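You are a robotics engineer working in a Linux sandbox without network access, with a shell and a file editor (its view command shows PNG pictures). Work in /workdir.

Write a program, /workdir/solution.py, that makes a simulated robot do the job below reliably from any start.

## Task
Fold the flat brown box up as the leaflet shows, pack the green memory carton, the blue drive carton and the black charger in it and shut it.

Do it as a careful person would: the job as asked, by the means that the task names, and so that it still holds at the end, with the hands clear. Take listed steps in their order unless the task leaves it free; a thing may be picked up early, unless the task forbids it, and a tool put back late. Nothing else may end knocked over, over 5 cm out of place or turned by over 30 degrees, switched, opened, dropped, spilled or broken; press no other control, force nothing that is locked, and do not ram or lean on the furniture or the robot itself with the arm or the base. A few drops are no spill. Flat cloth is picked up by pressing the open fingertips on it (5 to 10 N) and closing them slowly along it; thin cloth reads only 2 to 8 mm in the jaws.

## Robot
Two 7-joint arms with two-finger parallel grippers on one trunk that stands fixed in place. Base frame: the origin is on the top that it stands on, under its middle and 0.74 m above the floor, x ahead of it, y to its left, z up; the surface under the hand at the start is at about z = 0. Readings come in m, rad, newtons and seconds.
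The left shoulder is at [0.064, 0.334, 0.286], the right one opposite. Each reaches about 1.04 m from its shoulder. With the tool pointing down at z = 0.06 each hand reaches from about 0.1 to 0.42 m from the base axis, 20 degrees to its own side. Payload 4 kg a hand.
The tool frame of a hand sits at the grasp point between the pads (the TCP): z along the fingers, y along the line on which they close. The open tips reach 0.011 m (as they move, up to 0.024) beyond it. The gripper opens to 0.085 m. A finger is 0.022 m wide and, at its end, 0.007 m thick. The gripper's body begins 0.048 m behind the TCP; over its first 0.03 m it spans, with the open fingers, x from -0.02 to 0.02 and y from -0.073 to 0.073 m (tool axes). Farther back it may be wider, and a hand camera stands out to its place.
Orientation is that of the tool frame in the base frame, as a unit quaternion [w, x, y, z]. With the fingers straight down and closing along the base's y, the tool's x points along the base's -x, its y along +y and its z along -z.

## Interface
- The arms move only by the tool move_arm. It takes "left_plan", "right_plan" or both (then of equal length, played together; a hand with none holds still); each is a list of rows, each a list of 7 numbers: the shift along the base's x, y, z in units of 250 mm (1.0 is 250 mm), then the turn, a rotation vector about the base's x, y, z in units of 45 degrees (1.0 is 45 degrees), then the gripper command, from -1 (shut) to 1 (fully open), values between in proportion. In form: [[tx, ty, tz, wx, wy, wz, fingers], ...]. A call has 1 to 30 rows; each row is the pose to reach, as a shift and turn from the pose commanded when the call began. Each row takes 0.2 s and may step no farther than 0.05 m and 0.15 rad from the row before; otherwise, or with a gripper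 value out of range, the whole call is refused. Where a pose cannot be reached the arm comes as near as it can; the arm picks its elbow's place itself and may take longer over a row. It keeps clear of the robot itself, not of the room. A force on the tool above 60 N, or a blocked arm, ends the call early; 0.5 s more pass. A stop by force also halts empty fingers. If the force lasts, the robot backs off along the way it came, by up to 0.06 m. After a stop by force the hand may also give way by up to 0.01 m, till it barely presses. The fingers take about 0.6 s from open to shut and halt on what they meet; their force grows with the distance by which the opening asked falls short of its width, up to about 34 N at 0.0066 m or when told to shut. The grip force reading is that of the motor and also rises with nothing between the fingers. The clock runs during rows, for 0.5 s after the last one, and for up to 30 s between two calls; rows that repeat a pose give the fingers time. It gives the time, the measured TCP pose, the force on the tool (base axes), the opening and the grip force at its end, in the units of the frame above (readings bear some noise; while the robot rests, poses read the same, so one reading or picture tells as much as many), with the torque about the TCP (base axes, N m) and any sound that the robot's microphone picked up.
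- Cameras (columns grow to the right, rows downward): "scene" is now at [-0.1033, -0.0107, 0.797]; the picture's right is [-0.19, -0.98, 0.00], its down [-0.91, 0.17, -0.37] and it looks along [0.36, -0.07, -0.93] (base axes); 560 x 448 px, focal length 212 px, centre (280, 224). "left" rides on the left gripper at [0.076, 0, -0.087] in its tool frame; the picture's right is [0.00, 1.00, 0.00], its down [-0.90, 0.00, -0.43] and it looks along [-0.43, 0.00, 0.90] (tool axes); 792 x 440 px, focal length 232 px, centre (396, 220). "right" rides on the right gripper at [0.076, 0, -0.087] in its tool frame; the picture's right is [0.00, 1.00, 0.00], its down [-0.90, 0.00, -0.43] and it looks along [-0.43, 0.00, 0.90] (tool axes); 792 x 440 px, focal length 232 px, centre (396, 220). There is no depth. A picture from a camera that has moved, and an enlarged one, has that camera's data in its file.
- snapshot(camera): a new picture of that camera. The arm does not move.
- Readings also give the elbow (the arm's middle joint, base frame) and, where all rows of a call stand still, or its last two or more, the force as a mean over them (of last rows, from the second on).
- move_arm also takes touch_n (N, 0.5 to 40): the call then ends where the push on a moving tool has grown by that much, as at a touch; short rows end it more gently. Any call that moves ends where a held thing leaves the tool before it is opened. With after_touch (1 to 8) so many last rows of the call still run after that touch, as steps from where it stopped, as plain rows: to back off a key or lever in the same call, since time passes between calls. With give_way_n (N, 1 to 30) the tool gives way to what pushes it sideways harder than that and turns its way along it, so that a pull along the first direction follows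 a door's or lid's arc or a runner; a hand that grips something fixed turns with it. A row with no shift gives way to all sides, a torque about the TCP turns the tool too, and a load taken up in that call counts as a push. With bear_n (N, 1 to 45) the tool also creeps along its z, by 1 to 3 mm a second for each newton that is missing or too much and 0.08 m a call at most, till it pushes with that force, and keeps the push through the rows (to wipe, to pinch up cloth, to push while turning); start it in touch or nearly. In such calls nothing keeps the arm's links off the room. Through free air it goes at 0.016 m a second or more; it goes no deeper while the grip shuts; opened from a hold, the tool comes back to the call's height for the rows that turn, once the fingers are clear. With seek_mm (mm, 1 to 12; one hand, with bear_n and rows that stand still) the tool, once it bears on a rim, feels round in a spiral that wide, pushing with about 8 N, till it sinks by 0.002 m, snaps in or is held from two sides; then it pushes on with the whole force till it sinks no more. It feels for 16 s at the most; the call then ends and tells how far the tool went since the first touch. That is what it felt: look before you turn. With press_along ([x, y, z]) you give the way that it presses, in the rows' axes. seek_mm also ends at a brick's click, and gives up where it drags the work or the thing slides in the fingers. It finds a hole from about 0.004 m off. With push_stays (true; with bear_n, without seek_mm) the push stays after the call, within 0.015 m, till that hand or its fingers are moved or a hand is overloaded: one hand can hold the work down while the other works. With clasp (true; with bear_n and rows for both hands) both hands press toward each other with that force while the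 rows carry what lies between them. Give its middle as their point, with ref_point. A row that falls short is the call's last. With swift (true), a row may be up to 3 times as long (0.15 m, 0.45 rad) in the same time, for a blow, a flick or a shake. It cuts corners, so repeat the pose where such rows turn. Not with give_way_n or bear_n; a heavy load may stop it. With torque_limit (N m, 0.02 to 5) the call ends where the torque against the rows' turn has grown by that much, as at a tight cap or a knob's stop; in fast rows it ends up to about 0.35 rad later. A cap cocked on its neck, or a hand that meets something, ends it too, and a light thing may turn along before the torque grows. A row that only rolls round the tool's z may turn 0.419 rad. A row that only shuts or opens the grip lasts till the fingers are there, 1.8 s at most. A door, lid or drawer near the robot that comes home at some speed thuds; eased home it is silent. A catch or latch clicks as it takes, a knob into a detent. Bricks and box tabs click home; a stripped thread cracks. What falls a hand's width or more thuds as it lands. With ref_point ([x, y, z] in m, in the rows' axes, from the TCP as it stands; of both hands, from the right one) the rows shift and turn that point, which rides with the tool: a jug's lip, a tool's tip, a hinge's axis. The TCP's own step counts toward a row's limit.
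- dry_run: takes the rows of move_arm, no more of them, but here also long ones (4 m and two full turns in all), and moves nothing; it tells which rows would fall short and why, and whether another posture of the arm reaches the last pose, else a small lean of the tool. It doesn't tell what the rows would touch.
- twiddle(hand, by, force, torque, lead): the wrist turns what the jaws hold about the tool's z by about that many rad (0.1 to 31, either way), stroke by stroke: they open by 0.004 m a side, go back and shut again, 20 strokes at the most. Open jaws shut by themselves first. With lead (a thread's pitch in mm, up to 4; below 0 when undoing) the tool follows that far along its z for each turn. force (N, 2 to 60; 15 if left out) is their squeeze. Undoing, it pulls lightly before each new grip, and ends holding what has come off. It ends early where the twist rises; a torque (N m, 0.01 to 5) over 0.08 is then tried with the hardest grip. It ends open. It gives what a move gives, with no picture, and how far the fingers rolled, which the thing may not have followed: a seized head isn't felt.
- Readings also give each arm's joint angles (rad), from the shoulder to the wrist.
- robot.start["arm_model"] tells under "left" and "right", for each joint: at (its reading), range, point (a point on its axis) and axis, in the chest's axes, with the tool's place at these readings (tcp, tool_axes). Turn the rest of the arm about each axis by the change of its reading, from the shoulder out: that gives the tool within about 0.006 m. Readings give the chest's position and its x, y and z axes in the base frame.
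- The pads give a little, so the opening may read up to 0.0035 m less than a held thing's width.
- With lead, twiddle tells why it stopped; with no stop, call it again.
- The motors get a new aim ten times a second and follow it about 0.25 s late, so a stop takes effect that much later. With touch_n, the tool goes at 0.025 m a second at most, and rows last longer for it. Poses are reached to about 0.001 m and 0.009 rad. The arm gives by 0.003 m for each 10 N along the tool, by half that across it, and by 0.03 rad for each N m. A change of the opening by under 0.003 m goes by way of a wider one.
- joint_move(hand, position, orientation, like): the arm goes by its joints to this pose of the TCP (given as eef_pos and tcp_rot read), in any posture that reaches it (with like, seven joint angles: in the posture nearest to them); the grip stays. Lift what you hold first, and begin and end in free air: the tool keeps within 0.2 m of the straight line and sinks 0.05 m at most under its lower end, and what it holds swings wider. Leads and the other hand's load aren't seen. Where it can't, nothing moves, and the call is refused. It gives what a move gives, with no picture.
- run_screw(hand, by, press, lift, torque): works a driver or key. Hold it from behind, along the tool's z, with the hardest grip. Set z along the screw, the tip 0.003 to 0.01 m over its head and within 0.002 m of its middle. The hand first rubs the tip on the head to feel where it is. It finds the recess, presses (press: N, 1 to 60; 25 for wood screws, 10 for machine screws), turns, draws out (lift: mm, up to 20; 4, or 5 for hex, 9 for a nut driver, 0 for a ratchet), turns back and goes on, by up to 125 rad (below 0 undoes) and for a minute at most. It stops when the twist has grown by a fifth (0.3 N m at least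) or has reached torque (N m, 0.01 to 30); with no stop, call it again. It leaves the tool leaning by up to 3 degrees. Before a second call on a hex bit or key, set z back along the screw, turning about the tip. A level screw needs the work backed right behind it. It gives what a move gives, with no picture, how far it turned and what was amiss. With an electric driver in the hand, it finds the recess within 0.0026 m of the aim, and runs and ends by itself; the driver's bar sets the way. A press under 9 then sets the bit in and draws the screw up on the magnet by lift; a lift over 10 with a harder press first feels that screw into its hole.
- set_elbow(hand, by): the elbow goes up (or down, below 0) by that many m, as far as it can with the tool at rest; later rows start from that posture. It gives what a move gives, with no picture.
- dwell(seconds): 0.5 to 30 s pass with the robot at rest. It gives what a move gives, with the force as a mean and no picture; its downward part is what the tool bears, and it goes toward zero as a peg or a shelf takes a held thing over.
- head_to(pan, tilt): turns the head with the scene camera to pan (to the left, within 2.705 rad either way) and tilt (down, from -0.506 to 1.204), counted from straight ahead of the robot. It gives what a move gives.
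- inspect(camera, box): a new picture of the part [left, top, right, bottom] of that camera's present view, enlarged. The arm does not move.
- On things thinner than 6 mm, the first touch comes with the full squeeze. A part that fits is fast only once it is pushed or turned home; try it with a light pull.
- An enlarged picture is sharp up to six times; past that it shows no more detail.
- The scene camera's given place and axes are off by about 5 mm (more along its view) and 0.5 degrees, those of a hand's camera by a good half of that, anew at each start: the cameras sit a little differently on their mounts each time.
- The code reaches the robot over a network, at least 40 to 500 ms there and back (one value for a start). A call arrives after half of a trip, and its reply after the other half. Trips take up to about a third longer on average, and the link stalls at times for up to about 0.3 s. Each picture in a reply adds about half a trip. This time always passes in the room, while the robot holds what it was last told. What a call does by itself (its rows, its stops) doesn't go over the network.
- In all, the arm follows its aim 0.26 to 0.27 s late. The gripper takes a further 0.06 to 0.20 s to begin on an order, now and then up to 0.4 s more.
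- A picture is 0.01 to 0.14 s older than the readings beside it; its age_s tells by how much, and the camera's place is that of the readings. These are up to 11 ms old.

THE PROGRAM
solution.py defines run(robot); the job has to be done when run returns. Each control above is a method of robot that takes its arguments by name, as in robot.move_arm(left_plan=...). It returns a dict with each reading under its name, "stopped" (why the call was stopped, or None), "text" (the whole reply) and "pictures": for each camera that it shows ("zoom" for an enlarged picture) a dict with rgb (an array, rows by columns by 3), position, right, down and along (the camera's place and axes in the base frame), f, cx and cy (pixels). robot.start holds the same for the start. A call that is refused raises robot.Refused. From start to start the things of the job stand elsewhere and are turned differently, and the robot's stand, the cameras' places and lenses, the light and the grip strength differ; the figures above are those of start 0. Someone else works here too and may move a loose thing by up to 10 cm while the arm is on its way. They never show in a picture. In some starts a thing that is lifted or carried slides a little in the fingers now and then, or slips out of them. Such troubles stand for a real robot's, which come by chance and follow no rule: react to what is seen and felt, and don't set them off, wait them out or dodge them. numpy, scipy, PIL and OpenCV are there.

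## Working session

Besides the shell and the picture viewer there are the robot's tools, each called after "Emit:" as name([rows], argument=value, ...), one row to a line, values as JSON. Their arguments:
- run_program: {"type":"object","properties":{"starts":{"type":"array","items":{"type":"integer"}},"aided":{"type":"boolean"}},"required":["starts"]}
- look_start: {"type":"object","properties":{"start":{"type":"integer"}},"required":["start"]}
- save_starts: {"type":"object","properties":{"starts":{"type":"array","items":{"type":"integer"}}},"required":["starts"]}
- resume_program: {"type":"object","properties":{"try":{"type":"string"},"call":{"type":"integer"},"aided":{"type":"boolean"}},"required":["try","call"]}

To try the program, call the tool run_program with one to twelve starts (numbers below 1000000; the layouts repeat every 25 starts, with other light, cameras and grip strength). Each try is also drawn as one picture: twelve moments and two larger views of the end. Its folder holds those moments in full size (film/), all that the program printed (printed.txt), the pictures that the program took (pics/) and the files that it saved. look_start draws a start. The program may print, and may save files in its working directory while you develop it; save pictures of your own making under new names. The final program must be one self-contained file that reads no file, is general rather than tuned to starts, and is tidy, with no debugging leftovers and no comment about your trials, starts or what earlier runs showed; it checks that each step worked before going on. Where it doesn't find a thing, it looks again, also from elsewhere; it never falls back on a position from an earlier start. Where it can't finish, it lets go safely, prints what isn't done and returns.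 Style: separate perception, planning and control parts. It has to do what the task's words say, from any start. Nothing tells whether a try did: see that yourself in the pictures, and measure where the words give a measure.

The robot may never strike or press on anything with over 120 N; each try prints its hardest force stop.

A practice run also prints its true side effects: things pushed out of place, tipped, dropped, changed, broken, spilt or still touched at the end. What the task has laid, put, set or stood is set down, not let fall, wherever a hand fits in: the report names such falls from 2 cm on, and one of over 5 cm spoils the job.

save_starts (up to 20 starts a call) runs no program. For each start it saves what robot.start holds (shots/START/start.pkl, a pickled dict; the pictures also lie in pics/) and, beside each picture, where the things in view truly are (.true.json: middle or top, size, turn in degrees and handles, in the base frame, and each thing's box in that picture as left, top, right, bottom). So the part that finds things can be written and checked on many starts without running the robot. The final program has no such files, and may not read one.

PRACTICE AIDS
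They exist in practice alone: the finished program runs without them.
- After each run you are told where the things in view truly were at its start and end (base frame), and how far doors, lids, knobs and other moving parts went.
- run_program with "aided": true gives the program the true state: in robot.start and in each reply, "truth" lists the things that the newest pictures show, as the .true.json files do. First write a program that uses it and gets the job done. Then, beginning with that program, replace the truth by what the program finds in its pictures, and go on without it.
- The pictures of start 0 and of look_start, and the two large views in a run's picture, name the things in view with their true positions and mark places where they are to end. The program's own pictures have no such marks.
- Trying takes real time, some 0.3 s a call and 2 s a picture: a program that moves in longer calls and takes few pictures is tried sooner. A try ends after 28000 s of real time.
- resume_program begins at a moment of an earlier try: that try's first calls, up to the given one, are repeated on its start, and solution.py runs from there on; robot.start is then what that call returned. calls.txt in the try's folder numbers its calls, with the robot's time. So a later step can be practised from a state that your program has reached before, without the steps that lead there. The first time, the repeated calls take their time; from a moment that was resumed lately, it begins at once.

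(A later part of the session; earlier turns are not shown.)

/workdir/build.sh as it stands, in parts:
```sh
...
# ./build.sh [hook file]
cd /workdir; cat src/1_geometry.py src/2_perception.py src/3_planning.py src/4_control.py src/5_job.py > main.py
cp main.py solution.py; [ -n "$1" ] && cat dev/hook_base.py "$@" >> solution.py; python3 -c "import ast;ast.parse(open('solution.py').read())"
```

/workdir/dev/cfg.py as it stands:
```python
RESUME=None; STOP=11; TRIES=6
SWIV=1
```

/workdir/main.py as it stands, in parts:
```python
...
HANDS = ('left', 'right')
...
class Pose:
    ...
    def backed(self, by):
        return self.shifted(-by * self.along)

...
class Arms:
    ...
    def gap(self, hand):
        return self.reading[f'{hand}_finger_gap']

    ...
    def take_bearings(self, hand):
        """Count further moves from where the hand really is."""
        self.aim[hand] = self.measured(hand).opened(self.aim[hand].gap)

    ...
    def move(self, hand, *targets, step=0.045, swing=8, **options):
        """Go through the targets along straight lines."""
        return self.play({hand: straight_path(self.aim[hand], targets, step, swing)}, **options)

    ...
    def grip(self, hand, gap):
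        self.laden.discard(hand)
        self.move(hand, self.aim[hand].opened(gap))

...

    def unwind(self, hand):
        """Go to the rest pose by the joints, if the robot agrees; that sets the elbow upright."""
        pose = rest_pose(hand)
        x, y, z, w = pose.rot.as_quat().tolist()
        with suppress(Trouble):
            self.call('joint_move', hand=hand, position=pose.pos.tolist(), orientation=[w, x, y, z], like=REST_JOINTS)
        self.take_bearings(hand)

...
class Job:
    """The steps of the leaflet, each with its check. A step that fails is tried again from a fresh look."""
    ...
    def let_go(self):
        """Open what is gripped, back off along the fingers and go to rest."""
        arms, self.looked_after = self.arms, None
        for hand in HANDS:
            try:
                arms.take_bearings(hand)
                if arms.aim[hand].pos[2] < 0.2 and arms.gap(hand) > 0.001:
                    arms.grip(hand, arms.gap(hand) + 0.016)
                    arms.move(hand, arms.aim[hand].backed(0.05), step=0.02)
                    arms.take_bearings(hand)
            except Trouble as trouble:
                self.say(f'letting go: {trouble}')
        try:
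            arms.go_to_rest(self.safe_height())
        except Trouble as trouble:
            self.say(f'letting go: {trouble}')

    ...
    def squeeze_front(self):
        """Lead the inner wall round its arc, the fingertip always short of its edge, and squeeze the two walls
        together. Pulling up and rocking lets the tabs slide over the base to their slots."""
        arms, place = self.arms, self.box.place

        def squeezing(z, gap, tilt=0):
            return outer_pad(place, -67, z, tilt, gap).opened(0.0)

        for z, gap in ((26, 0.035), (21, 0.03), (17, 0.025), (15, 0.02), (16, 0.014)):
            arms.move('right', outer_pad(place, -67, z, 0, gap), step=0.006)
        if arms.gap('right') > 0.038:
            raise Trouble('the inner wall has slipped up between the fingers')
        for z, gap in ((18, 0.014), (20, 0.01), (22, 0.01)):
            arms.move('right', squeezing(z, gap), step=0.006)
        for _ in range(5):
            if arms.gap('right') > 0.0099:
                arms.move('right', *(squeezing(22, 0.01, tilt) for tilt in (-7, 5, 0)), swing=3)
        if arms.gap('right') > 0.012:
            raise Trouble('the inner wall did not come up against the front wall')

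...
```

```bash
cd /workdir && cat dev/hook_job.py; sed -n 1,80p dev/hook_base.py | cut -c1-220; cat lg.sh; grep -n "roll the inner" -A42 runs/079_start409/log.txt | cut -c1-200; grep -n "raise the front" -A45 runs/079_start401/log.txt | cut -c1-130 | tail -32
```

```text
RESUME=None
STOP=None
ABS=False
DROP=0
ABORT=0
DRAG=0
SWIV=0
exec(open('/workdir/dev/cfg.py').read())
def truth_box(spy,mir):
    T=spy.T; t=T.get('flat brown box')
    if not t: return None,{}
    pl=Place(t['centre'][0],-t['centre'][1] if mir else t['centre'][1],180-t['yaw'] if mir else t['yaw'])
    sw=lambda n: n.replace('left','#').replace('right','left').replace('#','right') if mir else n
    return pl,{sw(n):v['now'] for n,v in T.items() if 'now' in v and sw(n) in PANELS},t.get('tilt',0)
def ab(n): return ''.join(w[0] for w in n.split())
def report(j,spy,free=()):
    mir=isinstance(j.arms.robot,Mirror); r=truth_box(spy,mir); b=j.box
    o='  #%d look (%.0f,%.0f,%.1f)'%(spy.n,b.place.x*1000,b.place.y*1000,b.place.yaw)
    if r[0]:
        if not b.tipped: o+=' err %.1f,%.1f,%.1f'%(1000*(b.place.x-r[0].x),1000*(b.place.y-r[0].y),wrap(b.place.yaw-r[0].yaw))
        o+=''.join(' %s %.0f/%.0f'%(ab(n),b.angle(n),r[1].get(n,np.nan)) for n in PANELS if n in free or abs(b.angle(n)-r[1].get(n,b.angle(n)))>9)
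        if r[2]: o+=' tilt %s'%r[2]
    else: o+=''.join(' %s %.0f'%(ab(n),b.angle(n)) for n in free)
    open('looks.txt','a').write(o+'\n'); open('log.txt','a').write(o+'\n')
def dump_state(j):
    b=j.box; c=j.cameras
    d={k:v for k,v in vars(j).items() if k not in('arms','box','cameras','views','lies','looked_after','parked','packed','fallen','failed_grasps')}
    return dict(mir=isinstance(j.arms.robot,Mirror),sounds=j.arms.sounds,gaps={h:j.arms.aim[h].gap for h in HANDS},rest=d,
      box=b and (b.place.x,b.place.y,b.place.yaw,b.angles,b.tipped),cam=c and (c.bench,c.errors),
      places={i.name:(p.x,p.y,p.yaw) for i,p in j.lies.items()})
def load_state(j,spy,s):
    if s['mir']: j.arms=Arms(Mirror(spy,spy.start))
    j.arms.sounds=s['sounds']; vars(j).update(s['rest'])
    for h in HANDS: j.arms.aim[h]=j.arms.aim[h].opened(s['gaps'][h])
    if s['box']: j.box=Box(Place(*s['box'][:3]),*s['box'][3:])
    if s['cam']: j.cameras=Cameras.__new__(Cameras); j.cameras.bench,j.cameras.errors=s['cam']
    j.lies={i:Lie(*s['places'][i.name]) for i in ITEMS if i.name in s['places']}
def run(robot):
    import traceback
    spy=Spy(robot); j=Job(spy); first=0
    if RESUME:
        s=pickle.load(open('/workdir/runs/%s/state/%02d.pkl'%RESUME,'rb')); load_state(j,spy,s); first=RESUME[1]; spy.n=s['n']; spy.T=s['T']
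    look=Job.look
    def spy_look(self,*free,**kw):
        r=look(self,*free,**kw); report(self,spy,free); spy.tag(dump_state(self),free); return r
    Job.look=spy_look
    rest=Arms.go_to_rest
    def abs_rest(self,height):
        away=[h for h in HANDS if np.linalg.norm(self.aim[h].pos-rest_pose(h).pos)>0.005]; rest(self,height)
        for h in away:
            pose=rest_pose(h); x,y,z,w=pose.rot.as_quat().tolist()
            self.call('joint_move',hand=h,position=pose.pos.tolist(),orientation=[w,x,y,z],like=list(map(float,self.reading[h+'_joint angles']))); self.take_bearings(h)
    if ABS: Arms.go_to_rest=abs_rest
    forced=set()
    def swiv_rest(self,height):
        if spy.step in('fold up the left side','fold in the left front ear') and spy.step not in forced and self.aim['left'].pos[2]<0.15 and self.aim['right'].pos[2]<0.15:
            forced.add(spy.step); self.travel(right=[self.aim['right'].at_least(height),rest_pose('right')],left=[self.aim['left'].at_least(0.12)])
            p=self.aim['left']; x,y,z,w=p.rot.as_quat().tolist(); J=list(self.reading['left_joint angles'])
            self.call('joint_move',hand='left',position=p.pos.tolist(),orientation=[w,x,y,z],like=[-0.3,1.1,-1.2,2.4,1.3,0.9,float(J[6])-0.5]); self.take_bearings('left')
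            print('FORCED',np.round(self.reading['left_elbow'],2),np.round(self.reading['left_joint angles'],1),elbow_stands_out('left',self.aim['left'],np.array(self.reading['left_elbow'])))
        rest(self,height)
    if SWIV: Arms.go_to_rest=swiv_rest
    sd=Job.set_down; dropped=set(); rng=np.random.default_rng(int(1e6*abs(spy.start['left_eef_pos'][1]))+int(1e6*abs(spy.start['right_eef_pos'][0])))
    def drop(self,hand,pose,height):
        if DROP and spy.step[:4]=='pack' and spy.step not in dropped and rng.random()<DROP:
            dropped.add(spy.step); a=self.arms; h=pose.opened(0.0); top=a.aim[hand].at_least(pose.pos[2]+height)
            path=travel_path(hand,a.aim[hand],a.reading[hand+'_joint angles'][6],[top,h.raised(height)])
            near=[k for k,q in enumerate(path) if np.linalg.norm(q.pos[:2]-pose.pos[:2])<(0.27 if height>0.1 else 0.12)]
            k=rng.choice(near); a.play({hand:path[:k+1]}); at=np.round(self.box.place.to_own(a.aim[hand].pos)); a.grip(hand,pose.gap+0.012); a.wait(1.5); self.overview()
            t=spy.T[spy.step[9:]]; c=np.array(t['centre'])*(1,-1 if isinstance(a.robot,Mirror) else 1,1)
            print('DROP',spy.step[9:14],at,'->',np.round(self.box.place.to_own(c)),t['yaw'],t.get('tilt'),'#%d'%spy.n)
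            raise Trouble('forced')
        return sd(self,hand,pose,height)
    Job.set_down=drop
    mv=Arms.move; todo=[rng.random()<ABORT]
    def abort_move(self,hand,*t,**kw):
        r=mv(self,hand,*t,**kw)
        if todo[0] and spy.step[:4]=='roll' and t[-1].gap==0.014:
            todo[0]=False; self.wait(6); raise Trouble('forced abort')
        return r
    Arms.move=abort_move
    os.makedirs('state',exist_ok=True); t0=time.time()
    steps=j.steps()
    for k,(title,step,args) in enumerate(steps):
        if k<first: continue
        j.arms.wait(0.5)
        pickle.dump({**dump_state(j),'n':spy.n,'T':spy.T},open('state/%02d.pkl'%k,'wb'))
        spy.step=title; 
        for f in('looks.txt','log.txt'): open(f,'a').write('[%d] #%d t%.0f r%.0f %s\n'%(k,spy.n,spy.last['time_s'],time.time()-t0,title))
        if STOP is not None and k>=STOP: return
        try:
            if not j.attempt(title,step,args,*([TRIES] if TRIES else [])): print('FAILED at',k); return
        except BaseException: print(traceback.format_exc()[-900:]); return
        if k==1: report(j,spy)
        if k==1 and DRAG:
            for it,was,to in ((DRIVE,(-0.006,-0.224),(-0.026,-0.308)),(DRIVE,(0.106,-0.227),(0.065,-0.268)),(DRIVE,(0.007,-0.196),(-0.056,-0.18)),(CHARGER,(0.145,0.209),(0.063,0.259)),(DRIVE,(0.186,-0.314),(0.122,-0.33)),(DRIVE,(0.061,-0.209),(0.0,-0.278))):
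                if np.hypot(*(np.array(spy.T[it.name]['centre'][:2])-was))>0.004: continue
                [j.locate(i) for i in ITEMS]; keep=ways_out; globals()['ways_out']=lambda *a:[(0,np.append(np.subtract(to,was),0))]
                try:
                    plan=plan_drag(None,it,j.lies[it],j.obstacles_round(it)); j.arms.drag(*plan,j.safe_height()); j.look(); t=spy.T[it.name]; print('STAGED',t['centre'],t['yaw'])
                except Trouble as e: print('STAGE',e); j.let_go()
                globals()['ways_out']=keep
    print('DONE t%.0f r%.0f'%(spy.last['time_s'],time.time()-t0),{ab(n):v['now'] for n,v in spy.T.items() if n in('lid','back wall','lid flap','inner wall')})


# ---------------- dev hooks
import pickle, os, time, sys
np.set_printoptions(precision=3,suppress=True,linewidth=200)
class Watchdog(BaseException): pass
class Spy:
    def __init__(s,robot):
        s._r=robot; s.t0=time.time(); s.start=robot.start; s.Refused=robot.Refused; s.n=0; s.T={}; s.k=0; s.old={}; s.step=''
        s.note(robot.start)
    def note(s,r):
        if 'left_eef_pos' in r: s.last=r
        for t in r.get('truth',[]) or []: s.T[t['name'].replace('flat brown box ','')]=t
    def __getattr__(s,name):
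        def f(**kw):
            s.n+=1
            if s.n>1800 or s.last['time_s']>2100 or time.time()-s.t0>2700: raise Watchdog()
            r=getattr(s._r,name)(**kw); s.note(r)
            if 'left_eef_pos' in r:
                fr=sys._getframe(1); names=[]
                while fr:
                    if isinstance(fr.f_locals.get('self'),Job): names.append('%s:%d'%(fr.f_code.co_name,fr.f_lineno))
                    fr=fr.f_back
                pickle.dump((s.n,name,s.step,names[:1],r['time_s'],r['stopped'],[h for h in HANDS if h+'_plan' in kw or kw.get('hand')==h],{h:{k:r[h+'_'+k] for k in ('eef_pos','tcp_rot','joint angles','elbow','ft_force')
                hs=[h for h in HANDS if h+'_plan' in kw] or HANDS; t=s.T.get('flat brown box',{})
                open('log.txt','a').write('%d %s %s '%(s.n,name[:4],names[0] if names else '')+' '.join('%s%s F%s g%.1f'%(h[0],np.round(1000*np.array(r[h+'_eef_pos'])).astype(int).tolist(),np.round(r[h+'_ft_force']).asty
                s.old.update({n:v['now'] for n,v in s.T.items() if 'now' in v and abs(v['now']-s.old.get(n,0))>1.5})
            if name in('snapshot','inspect'):
                p=list(r['pictures'].values())[0]; q={k:v for k,v in p.items() if k!='rgb'}
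                q['png']=cv2.imencode('.png',p['rgb'])[1]; q['camera']=kw['camera']; q['truth']=dict(s.T); q['step']=s.step; q['call']=s.n
                q['hands']={h:(s.last[h+'_eef_pos'],s.last[h+'_tcp_rot'],s.last[h+'_finger_gap']) for h in HANDS}
                os.makedirs('v',exist_ok=True); pickle.dump(q,open('v/%04d.pkl'%s.n,'wb'))
            return r
        return f
    def tab(s,r,hs):
        if s.step[:4]!='roll' or 'wall top' not in s.T: return ''
        fw,wt,iw=[s.T[k]['now'] for k in FRONT]
        return ' <%.1f %.1f %.1f tab %.1f,%.1f> ff%.0f'%(fw,wt,iw,-66.4-45.3*cos(fw)-7.1*cos(fw+wt)-46.2*cos(fw+wt+iw),1.5+45.3*sin(fw)+7.1*sin(fw+wt)+46.2*sin(fw+wt+iw),max(r[h+'_finger_force'] for h in hs))
    def tag(s,state,free):
        pickle.dump((state,free,dict(s.T)),open('v/%04d.look'%s.n,'wb'))
#!/bin/bash
# ./lg.sh RUNDIR from_step [nlines]
awk -v s="[$2]" 'index($0,s)==1{p=1} p' /workdir/runs/$1/log.txt | head -${3:-40} | cut -c1-${4:-170} | sed 's/ move / /; s/the commanded pose.*//; s/  */ /g'
189:[10] #232 t538 r600 roll the inner wall over and latch it
190-233 move hold:1979 l[253,-2,43] F[0,0,0] g0.0   | [0.243, -0.041] 0.0  <51.4 13.3 -1.2 tab -118.3,84.7> ff32
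191-234 move hold:1979 l[253,-1,29] F[0,0,1] g0.0 stopped in row 7 (left hand): the force on the tool changed by as much  | [0.244, -0.041] 0.0  <51.3 13.3 -1.2 tab -118.5,84.6> ff32
192-235 move hold:1979 l[253,-1,29] F[-3,2,15] g0.0   | [0.244, -0.041] 0.0  <51.3 13.3 -1.2 tab -118.5,84.6> ff30
193-238 move bend_inner_wall:2099 r[251,-200,84] F[0,0,0] g0.0   | [0.244, -0.041] 0.0  <51.3 13.3 -1.2 tab -118.5,84.6> ff32
194-239 move bend_inner_wall:2100 r[251,-146,92] F[0,0,0] g0.0   | [0.244, -0.041] 0.0  <67.1 18.8 1.3 tab -86.8,96.5> ff32
195-240 move bend_inner_wall:2101 r[252,-99,71] F[0,2,15] g0.0   | [0.244, -0.041] 0.0 lfe=108 rfe=109 rs=91 ls=91 <89.7 89.4 7.3 tab -13.6,41.8> ff32
196-241 dwel bend_inner_wall:2102 l[253,-1,28] F[-2,4,35] g0.0 r[252,-99,71] F[0,2,15] g0.0   | [0.244, -0.041] 0.0  <89.6 91.4 6.4 tab -13.8,40.7> ff32
197-242 move bend_inner_wall:2104 r[251,-195,120] F[0,1,0] g0.0   | [0.244, -0.042] 0.0 lfe=85 rfe=86 rs=81 ls=81 <53.2 51.7 1.5 tab -78.7,89.0> ff32
198-243 move roll_inner_wall:2111 r[249,-184,58] F[0,-1,-1] g39.9   | [0.244, -0.042] 0.0  <53.2 51.7 1.5 tab -78.7,89.0> ff0
199-244 move roll_inner_wall:2115 r[252,-91,63] F[2,-8,10] g42.4   | [0.244, -0.042] 0.0 lfe=100 rfe=100 rs=90 ls=90 <90.9 85.0 14.8 tab -13.2,38.7> ff6
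200-245 move roll_inner_wall:2115 r[252,-90,58] F[0,-7,11] g42.0   | [0.244, -0.042] 0.0 lfe=98 rfe=98 rs=92 ls=92 <90.8 94.8 14.4 tab -15.3,30.3> ff5
201-246 move squeeze_front:2127 r[252,-91,52] F[1,-5,8] g36.2   | [0.244, -0.042] 0.0 lfe=94 rfe=94 <90.7 98.1 25.8 tab -20.8,19.5> ff4
202-247 move squeeze_front:2127 r[252,-94,50] F[2,-5,12] g30.6   | [0.244, -0.042] 0.0  <90.7 99.1 34.4 tab -25.7,13.4> ff5
203-248 move squeeze_front:2127 r[252,-96,45] F[0,-5,11] g26.5   | [0.244, -0.042] 0.0  <90.6 99.0 46.8 tab -33.4,7.1> ff5
204-249 move squeeze_front:2127 r[252,-98,44] F[1,-5,11] g21.9   | [0.244, -0.042] 0.0 lfe=92 rfe=92 <90.6 98.5 56.2 tab -39.6,3.7> ff6
205-250 move squeeze_front:2127 r[252,-100,44] F[1,-3,6] g20.7   | [0.244, -0.042] 0.0 lfe=90 rfe=90 <89.0 97.0 60.8 tab -41.9,3.6> ff24
206-251 move squeeze_front:2131 r[252,-100,44] F[2,-3,2] g20.4   | [0.244, -0.042] 0.0 rs=90 ls=90 <89.0 95.3 63.1 tab -42.4,3.6> ff40
207-252 move squeeze_front:2131 r[252,-101,44] F[0,3,-3] g19.0   | [0.244, -0.042] 0.0  <88.6 91.4 69.2 tab -44.0,3.6> ff36
208-253 move squeeze_front:2131 r[252,-101,45] F[0,3,-5] g19.0   | [0.244, -0.042] 0.0  <88.5 88.6 73.5 tab -45.1,3.6> ff34
209-254 move squeeze_front:2134 r[252,-105,46] F[2,-6,2] g9.4   | [0.244, -0.042] 0.0  <90.4 69.2 110.8 tab -59.8,3.1> ff38
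210-255 move seat_tabs:2146 r[252,-105,46] F[0,-8,11] g9.4   | [0.244, -0.042] 0.0  <90.5 70.2 109.9 tab -59.8,2.9> ff14
211-256 move seat_tabs:2146 r[252,-105,46] F[0,-7,13] g9.6   | [0.244, -0.042] 0.0  <90.5 72.6 107.6 tab -59.8,2.7> ff14
212-257 move seat_tabs:2146 r[252,-105,45] F[-1,-8,17] g9.6   | [0.244, -0.042] 0.0  <90.5 79.0 101.4 tab -59.7,1.9> ff15
213-258 move seat_tabs:2146 r[252,-105,44] F[-1,-9,20] g9.6  click, click | [0.244, -0.042] 0.0  <90.5 79.4 101.1 tab -59.8,1.9> ff15
214-259 dwel seat_tabs:2147 l[253,-2,28] F[-2,3,35] g0.0 r[252,-105,44] F[-1,-9,19] g9.6   | [0.244, -0.042] 0.0  <90.5 79.4 101.1 tab -59.8,1.9> ff30
215-260 move seat_tabs:2148 r[252,-105,44] F[0,0,1] g29.6   | [0.244, -0.042] 0.0  <89.5 79.4 99.5 tab -58.5,2.0> ff0
216-261 move seat_tabs:2149 r[252,-102,97] F[0,0,0] g29.6   | [0.244, -0.042] 0.0  <89.5 79.4 99.5 tab -58.5,2.0> ff0
217-262 move press_wall_top:2153 r[252,-103,89] F[0,0,0] g0.2   | [0.244, -0.042] 0.0  <89.5 79.4 99.5 tab -58.5,2.0> ff32
218-263 move press_wall_top:2156 r[251,-103,74] F[-1,1,7] g0.2   | [0.244, -0.042] 0.0  <89.5 79.4 99.5 tab -58.5,2.0> ff30
219-264 move press_wall_top:2156 r[251,-103,74] F[-2,0,10] g0.2   | [0.244, -0.042] 0.0  <89.5 79.5 99.5 tab -58.6,2.0> ff30
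220-265 move press_wall_top:2156 r[251,-103,74] F[-2,0,16] g0.2   | [0.244, -0.042] 0.0  <89.5 80.4 98.6 tab -58.6,1.9> ff30
221-266 move press_wall_top:2156 r[251,-103,74] F[-3,0,21] g0.2   | [0.244, -0.042] 0.0  <89.5 82.5 96.5 tab -58.6,1.6> ff30
222-267 move press_wall_top:2156 r[251,-103,74] F[-3,1,24] g0.2   | [0.244, -0.042] 0.0  <89.5 84.8 94.3 tab -58.6,1.3> ff30
223-268 move press_wall_top:2156 r[251,-103,73] F[-4,0,29] g0.2   | [0.244, -0.042] 0.0  <89.6 88.4 90.6 tab -58.5,0.9> ff30
224-269 move press_wall_top:2156 r[251,-103,73] F[-5,0,32] g0.2   | [0.244, -0.042] 0.0  <90.0 90.1 89.0 tab -58.6,0.6> ff30
225-270 move press_wall_top:2157 r[253,-104,101] F[0,0,0] g0.2   | [0.244, -0.042] 0.0  <89.3 90.3 88.8 tab -58.6,0.7> ff32
226-271 move latch_front:2170 l[254,-1,76] F[0,0,-1] g0.0   | [0.244, -0.041] 0.0  <89.3 90.3 88.8 tab -58.6,0.7> ff32
227-272 move look:1666 l[359,270,211] F[0,1,-1] g0.0 r[359,-271,210] F[0,0,0] g0.2   | [0.244, -0.041] 0.0  <89.3 90.3 88.8 tab -58.6,0.7> ff32
228-  #275 look (246,-41,0.1) err 1.5,-0.1,0.1 fw 90/89
229-276 dwel  l[359,270,210] F[0,0,-1] g0.0 r[359,-271,210] F[0,0,0] g0.2   | [0.244, -0.041] 0.0  <89.3 90.3 88.8 tab -58.6,0.7> ff32
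230-[11] #276 t625 r690 fold up the back wall
179-227 move hold:1979 r[249,3,29] F[0,-1,1] g0.2 stopped in row 7 (right hand): the force on the tool changed by as muc  | [0.241
180-228 move hold:1979 r[249,3,28] F[1,-1,16] g0.2   | [0.241, 0.039] -180.0 
181-231 move wedge:1985 l[246,224,28] F[0,0,0] g0.3   | [0.241, 0.039] -180.0 
182-232 move wedge:1986 l[247,221,24] F[0,1,0] g0.3   | [0.241, 0.04] -180.0 
183-233 move wedge:1989 l[246,212,24] F[1,11,0] g0.3   | [0.241, 0.04] -180.0 
184-234 dwel wedge:1990 l[246,212,24] F[2,11,0] g0.3 r[249,3,28] F[1,-4,35] g0.2   | [0.241, 0.039] -180.0 
185-235 move raise_front:2064 l[246,192,65] F[0,8,4] g0.3   | [0.241, 0.039] -180.0 fw=2 wt=38 iw=15
186-236 dwel raise_front:2065 l[246,191,65] F[1,8,4] g0.3 r[249,3,28] F[0,-5,34] g0.2   | [0.241, 0.039] -180.0 wt=39
187-237 move raise_front:2066 l[247,225,98] F[-1,0,1] g0.3   | [0.241, 0.039] -180.0 wt=17 iw=-0
188-238 move raise_front:2072 l[245,226,99] F[-1,-1,0] g43.8   | [0.241, 0.039] -180.0 
189-239 move raise_front:2073 l[244,228,36] F[0,0,-1] g43.8   | [0.241, 0.039] -180.0 
190-240 move raise_front:2074 l[244,185,38] F[0,0,0] g44.4   | [0.241, 0.04] -180.0 wt=20 iw=2
191-241 move raise_front:2076 l[244,184,39] F[0,-4,2] g6.6   | [0.241, 0.04] -180.0 wt=35 iw=13
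192-242 move raise_front:2077 l[246,101,97] F[-2,4,-8] g3.6   | [0.241, 0.041] -180.0 rfe=91 lfe=91 fw=90 wt=10 iw=-5
193-243 dwel raise_front:2078 l[246,100,97] F[-2,4,-8] g3.6 r[250,4,29] F[0,-2,36] g0.2   | [0.241, 0.041] -180.0 
194-244 move raise_front:2079 l[246,155,84] F[-2,-5,-9] g5.2   | [0.241, 0.041] -180.0 rfe=89 lfe=85 fw=54 iw=-2
195-245 move raise_front:2080 l[246,153,85] F[0,0,-1] g29.9   | [0.241, 0.041] -179.0 fw=51 wt=14
196-246 move raise_front:2081 l[258,178,128] F[0,0,0] g29.9   | [0.241, 0.041] -179.0 
197-247 move raise_front:2082 r[249,3,76] F[0,0,0] g0.2   | [0.241, 0.039] -180.0 
198-248 move look:1666 l[360,270,210] F[1,-1,0] g0.0 r[359,-271,210] F[-1,-1,1] g0.2   | [0.241, 0.039] -180.0 
199-  #251 look (241,-42,-0.6) err -0.3,-3.1,-0.6 fw 49/51 wt 14/14 iw 3/-1
200-252 dwel  l[360,270,210] F[0,-1,0] g0.0 r[359,-270,210] F[0,0,1] g0.2   | [0.241, 0.039] -180.0 
201-[10] #252 t576 r670 roll the inner wall over and latch it
202-253 move hold:1979 r[250,4,41] F[0,0,0] g0.2   | [0.241, 0.039] -180.0  <50.6 13.8 -1.3 tab -119.1,84.1> ff31
203-254 move hold:1979 r[250,3,29] F[0,-2,2] g0.2 stopped in row 7 (right hand): the force on the tool changed by as muc  | [0.241
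204-255 move hold:1979 r[250,3,29] F[0,-2,16] g0.2   | [0.241, 0.039] -180.0  <50.6 13.8 -1.3 tab -119.1,84.1> ff29
205-258 move bend_inner_wall:2099 l[245,201,85] F[0,1,0] g0.0   | [0.241, 0.039] -180.0  <50.6 13.8 -1.3 tab -119.1,84.1> ff31
206-259 move bend_inner_wall:2100 l[247,148,90] F[0,0,0] g0.0   | [0.241, 0.04] -180.0  <63.9 19.2 1.2 tab -91.8,95.2> ff31
207-260 move bend_inner_wall:2101 l[248,101,74] F[-1,-3,27] g0.0   | [0.241, 0.04] -180.0 ls=84 rs=84 rfe=113 lfe=112 <92.1 73.6 4
208-261 dwel bend_inner_wall:2102 l[248,102,74] F[1,-2,25] g0.0 r[250,3,28] F[0,-5,35] g0.2   | [0.241, 0.04] -180.0 ls=85 rs=85 <
209-262 move bend_inner_wall:2104 l[246,199,119] F[0,1,0] g0.0   | [0.241, 0.04] -180.0 ls=80 rs=80 rfe=89 lfe=85 <52.5 43.4 1.5 t
210-263 move bend_inner_wall:2099 l[246,203,85] F[0,0,0] g0.0   | [0.241, 0.04] -180.0  <52.5 43.4 1.5 tab -87.3,90.3> ff31
```

```bash
cd /workdir; sed -n 192,240p src/5_job.py; echo; grep -h "seat_tabs" runs/069_*/log.txt runs/07[2-9]_*/log.txt 2>/dev/null | grep " move " | grep -o " g[0-9.]*" | tr -d ' g' | awk '$1<20' | sort -n | awk '{a[NR]=$1} END{print NR,a[1],a[2],a[3],a[int(NR/2)],a[NR]}'; grep -c . runs/069_*/printed.txt | head -12; grep -h "forced" runs/069_*/printed.txt | wc -l; grep -n "FRONT_LEAN =" src/*
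```

```text
    def transfer(self, grasp, goal):
        """Pick an item up and set it down at the goal; if that fails, put it back."""
        arms, hand, item = self.arms, grasp.hand, grasp.item
        height = carry_height(self.box, grasp, self.lies[item], goal)
        self.take(grasp)
        self.fallen[item] = []
        origin = arms.aim[hand]
        try:
            self.set_down(hand, grasp.setting_down(goal, 0), height)
        except Trouble:
            if arms.is_carrying(hand):
                self.set_down(hand, origin.opened(item.width / 1000), height)
            raise
        del self.fallen[item]
        self.lies[item] = goal

    def take(self, grasp):
        """Look at the item from close by, and grip it. The grasp counts as failed until the item is held."""
        arms, hand, item = self.arms, grasp.hand, grasp.item
        planned = grasp.pose(self.lies[item], 36)
        self.failed_grasps.append(planned)
        arms.come_over(hand, planned.raised(0.06), self.safe_height())
        lie = self.look_closely(hand, item)
        in_tray = lies_in_tray(lie, self.box.place)
        around = grasp.pose(lie, TRAY_PLAY if in_tray and lie.is_flat else BENCH_PLAY)
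        above = around.shifted(lie.tipping.apply(UP) * (0.045 if in_tray else grasp.depth / 1000 + 0.012))
        arms.move(hand, above)
        arms.move(hand, around, step=0.005, touch_n=5)
        if arms.aim[hand].apart(around)[0] < 0.005:
            arms.grip_item(hand)
        if not arms.is_carrying(hand) or abs(1000 * arms.gap(hand) - item.width + 1.5) > 4:
            arms.grip(hand, around.gap)
            arms.move(hand, above)
            raise Trouble(f'the fingers did not get a square grip on the {item.name}')
        self.failed_grasps.clear()

    def set_down(self, hand, pose, height):
        """Carry the held item over the pose, lower it till it touches, and let it go."""
        arms, holding = self.arms, pose.opened(0.0)
        arms.travel(**{hand: [arms.aim[hand].at_least(pose.pos[2] + height), holding.raised(height),
                              holding.raised(min(height, 0.058))]})
        if not arms.is_carrying(hand):
            raise Trouble('the item has slipped out of the fingers')
        arms.move(hand, holding.raised(-0.008), step=0.005, touch_n=3)
        if arms.aim[hand].pos[2] > pose.pos[2] + 0.016:
            raise Trouble('the item came down on something')
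        arms.grip(hand, pose.gap + RELEASE_PLAY / 1000)
        arms.lift(hand, 0.06)


69 9.1 9.1 9.1 9.3 9.9
runs/069_start100/printed.txt:0
runs/069_start103/printed.txt:0
runs/069_start117/printed.txt:0
runs/069_start121/printed.txt:0
runs/069_start124/printed.txt:1
runs/069_start132/printed.txt:1
runs/069_start133/printed.txt:0
runs/069_start141/printed.txt:0
runs/069_start153/printed.txt:1
runs/069_start209/printed.txt:0
1
src/3_planning.py:308:FRONT_LEAN = 17
```

```bash
cd /workdir && python3 - <<'E'
p='src/5_job.py'; s=open(p).read()
old='''        """Open what is gripped, back off along the fingers and go to rest."""
        arms, self.looked_after = self.arms, None
        for hand in HANDS:
            try:
                arms.take_bearings(hand)
                if arms.aim[hand].pos[2] < 0.2 and arms.gap(hand) > 0.001:
                    arms.grip(hand, arms.gap(hand) + 0.016)
                    arms.move(hand, arms.aim[hand].backed(0.05), step=0.02)
                    arms.take_bearings(hand)
            except Trouble as trouble:
'''
new='''        """Free the hands and go to rest."""
        arms, self.looked_after = self.arms, None
        for hand in HANDS:
            try:
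                arms.withdraw(hand)
            except Trouble as trouble:
'''
assert old in s; s=s.replace(old,new)
old="        if arms.gap('right') > 0.012:\n"
assert s.count(old)==1; s=s.replace(old,"        if not 0.007 < arms.gap('right') <= 0.012:\n")
open(p,'w').write(s)
p='src/4_control.py'; s=open(p).read()
old='''    def unwind(self, hand):
'''
new='''    def withdraw(self, hand):
        """Near the bench, open the fingers and back off along them, again and again till they shut on nothing."""
        self.take_bearings(hand)
        for _ in range(4):
            if self.aim[hand].pos[2] < 0.2 and self.gap(hand) > 0.001:
                self.grip(hand, self.gap(hand) + 0.016)
                self.move(hand, self.aim[hand].backed(0.05), step=0.02)
                self.take_bearings(hand)
                self.grip(hand, 0.0)

    def unwind(self, hand):
'''
assert s.count(old)==1; open(p,'w').write(s.replace(old,new))
p='dev/hook_job.py'; s=open(p).read()
s=s.replace("SWIV=0\n","SWIV=0\nESC=0\n",1)
s=s.replace("    os.makedirs('state',exist_ok=True)","""    op=outer_pad; esc=[ESC and rng.uniform(0.005,0.012)]; lg=Job.let_go
    def wide_pad(place,y,z,tilt,gap):
        return op(place,y,z,tilt,gap+(esc[0] if y==-67 and gap>=0.035 and tilt<=5 else 0))
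    def esc_go(self):
        if spy.step[:4]=='roll' and esc[0]: print('ESC %.1f'%(1000*esc[0])); esc[0]=0
        lg(self)
    if ESC: globals()['outer_pad']=wide_pad; Job.let_go=esc_go
    os.makedirs('state',exist_ok=True)""",1)
open(p,'w').write(s)
E
echo "RESUME=None; STOP=11; TRIES=6
ESC=1" > dev/cfg.py; ./build.sh dev/hook_job.py; diff -r src dev/src_080; python3 -m pyflakes main.py 2>&1 | head
```

```text
diff -r src/4_control.py dev/src_080/4_control.py
187,196d186
<     def withdraw(self, hand):
<         """Near the bench, open the fingers and back off along them, again and again till they shut on nothing."""
<         self.take_bearings(hand)
<         for _ in range(4):
<             if self.aim[hand].pos[2] < 0.2 and self.gap(hand) > 0.001:
<                 self.grip(hand, self.gap(hand) + 0.016)
<                 self.move(hand, self.aim[hand].backed(0.05), step=0.02)
<                 self.take_bearings(hand)
<                 self.grip(hand, 0.0)
< 
diff -r src/5_job.py dev/src_080/5_job.py
159c159
<         """Free the hands and go to rest."""
---
>         """Open what is gripped, back off along the fingers and go to rest."""
163c163,167
<                 arms.withdraw(hand)
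---
>                 arms.take_bearings(hand)
>                 if arms.aim[hand].pos[2] < 0.2 and arms.gap(hand) > 0.001:
>                     arms.grip(hand, arms.gap(hand) + 0.016)
>                     arms.move(hand, arms.aim[hand].backed(0.05), step=0.02)
>                     arms.take_bearings(hand)
544c548
<         if not 0.007 < arms.gap('right') <= 0.012:
---
>         if arms.gap('right') > 0.012:
python3.13: No module named pyflakes
```

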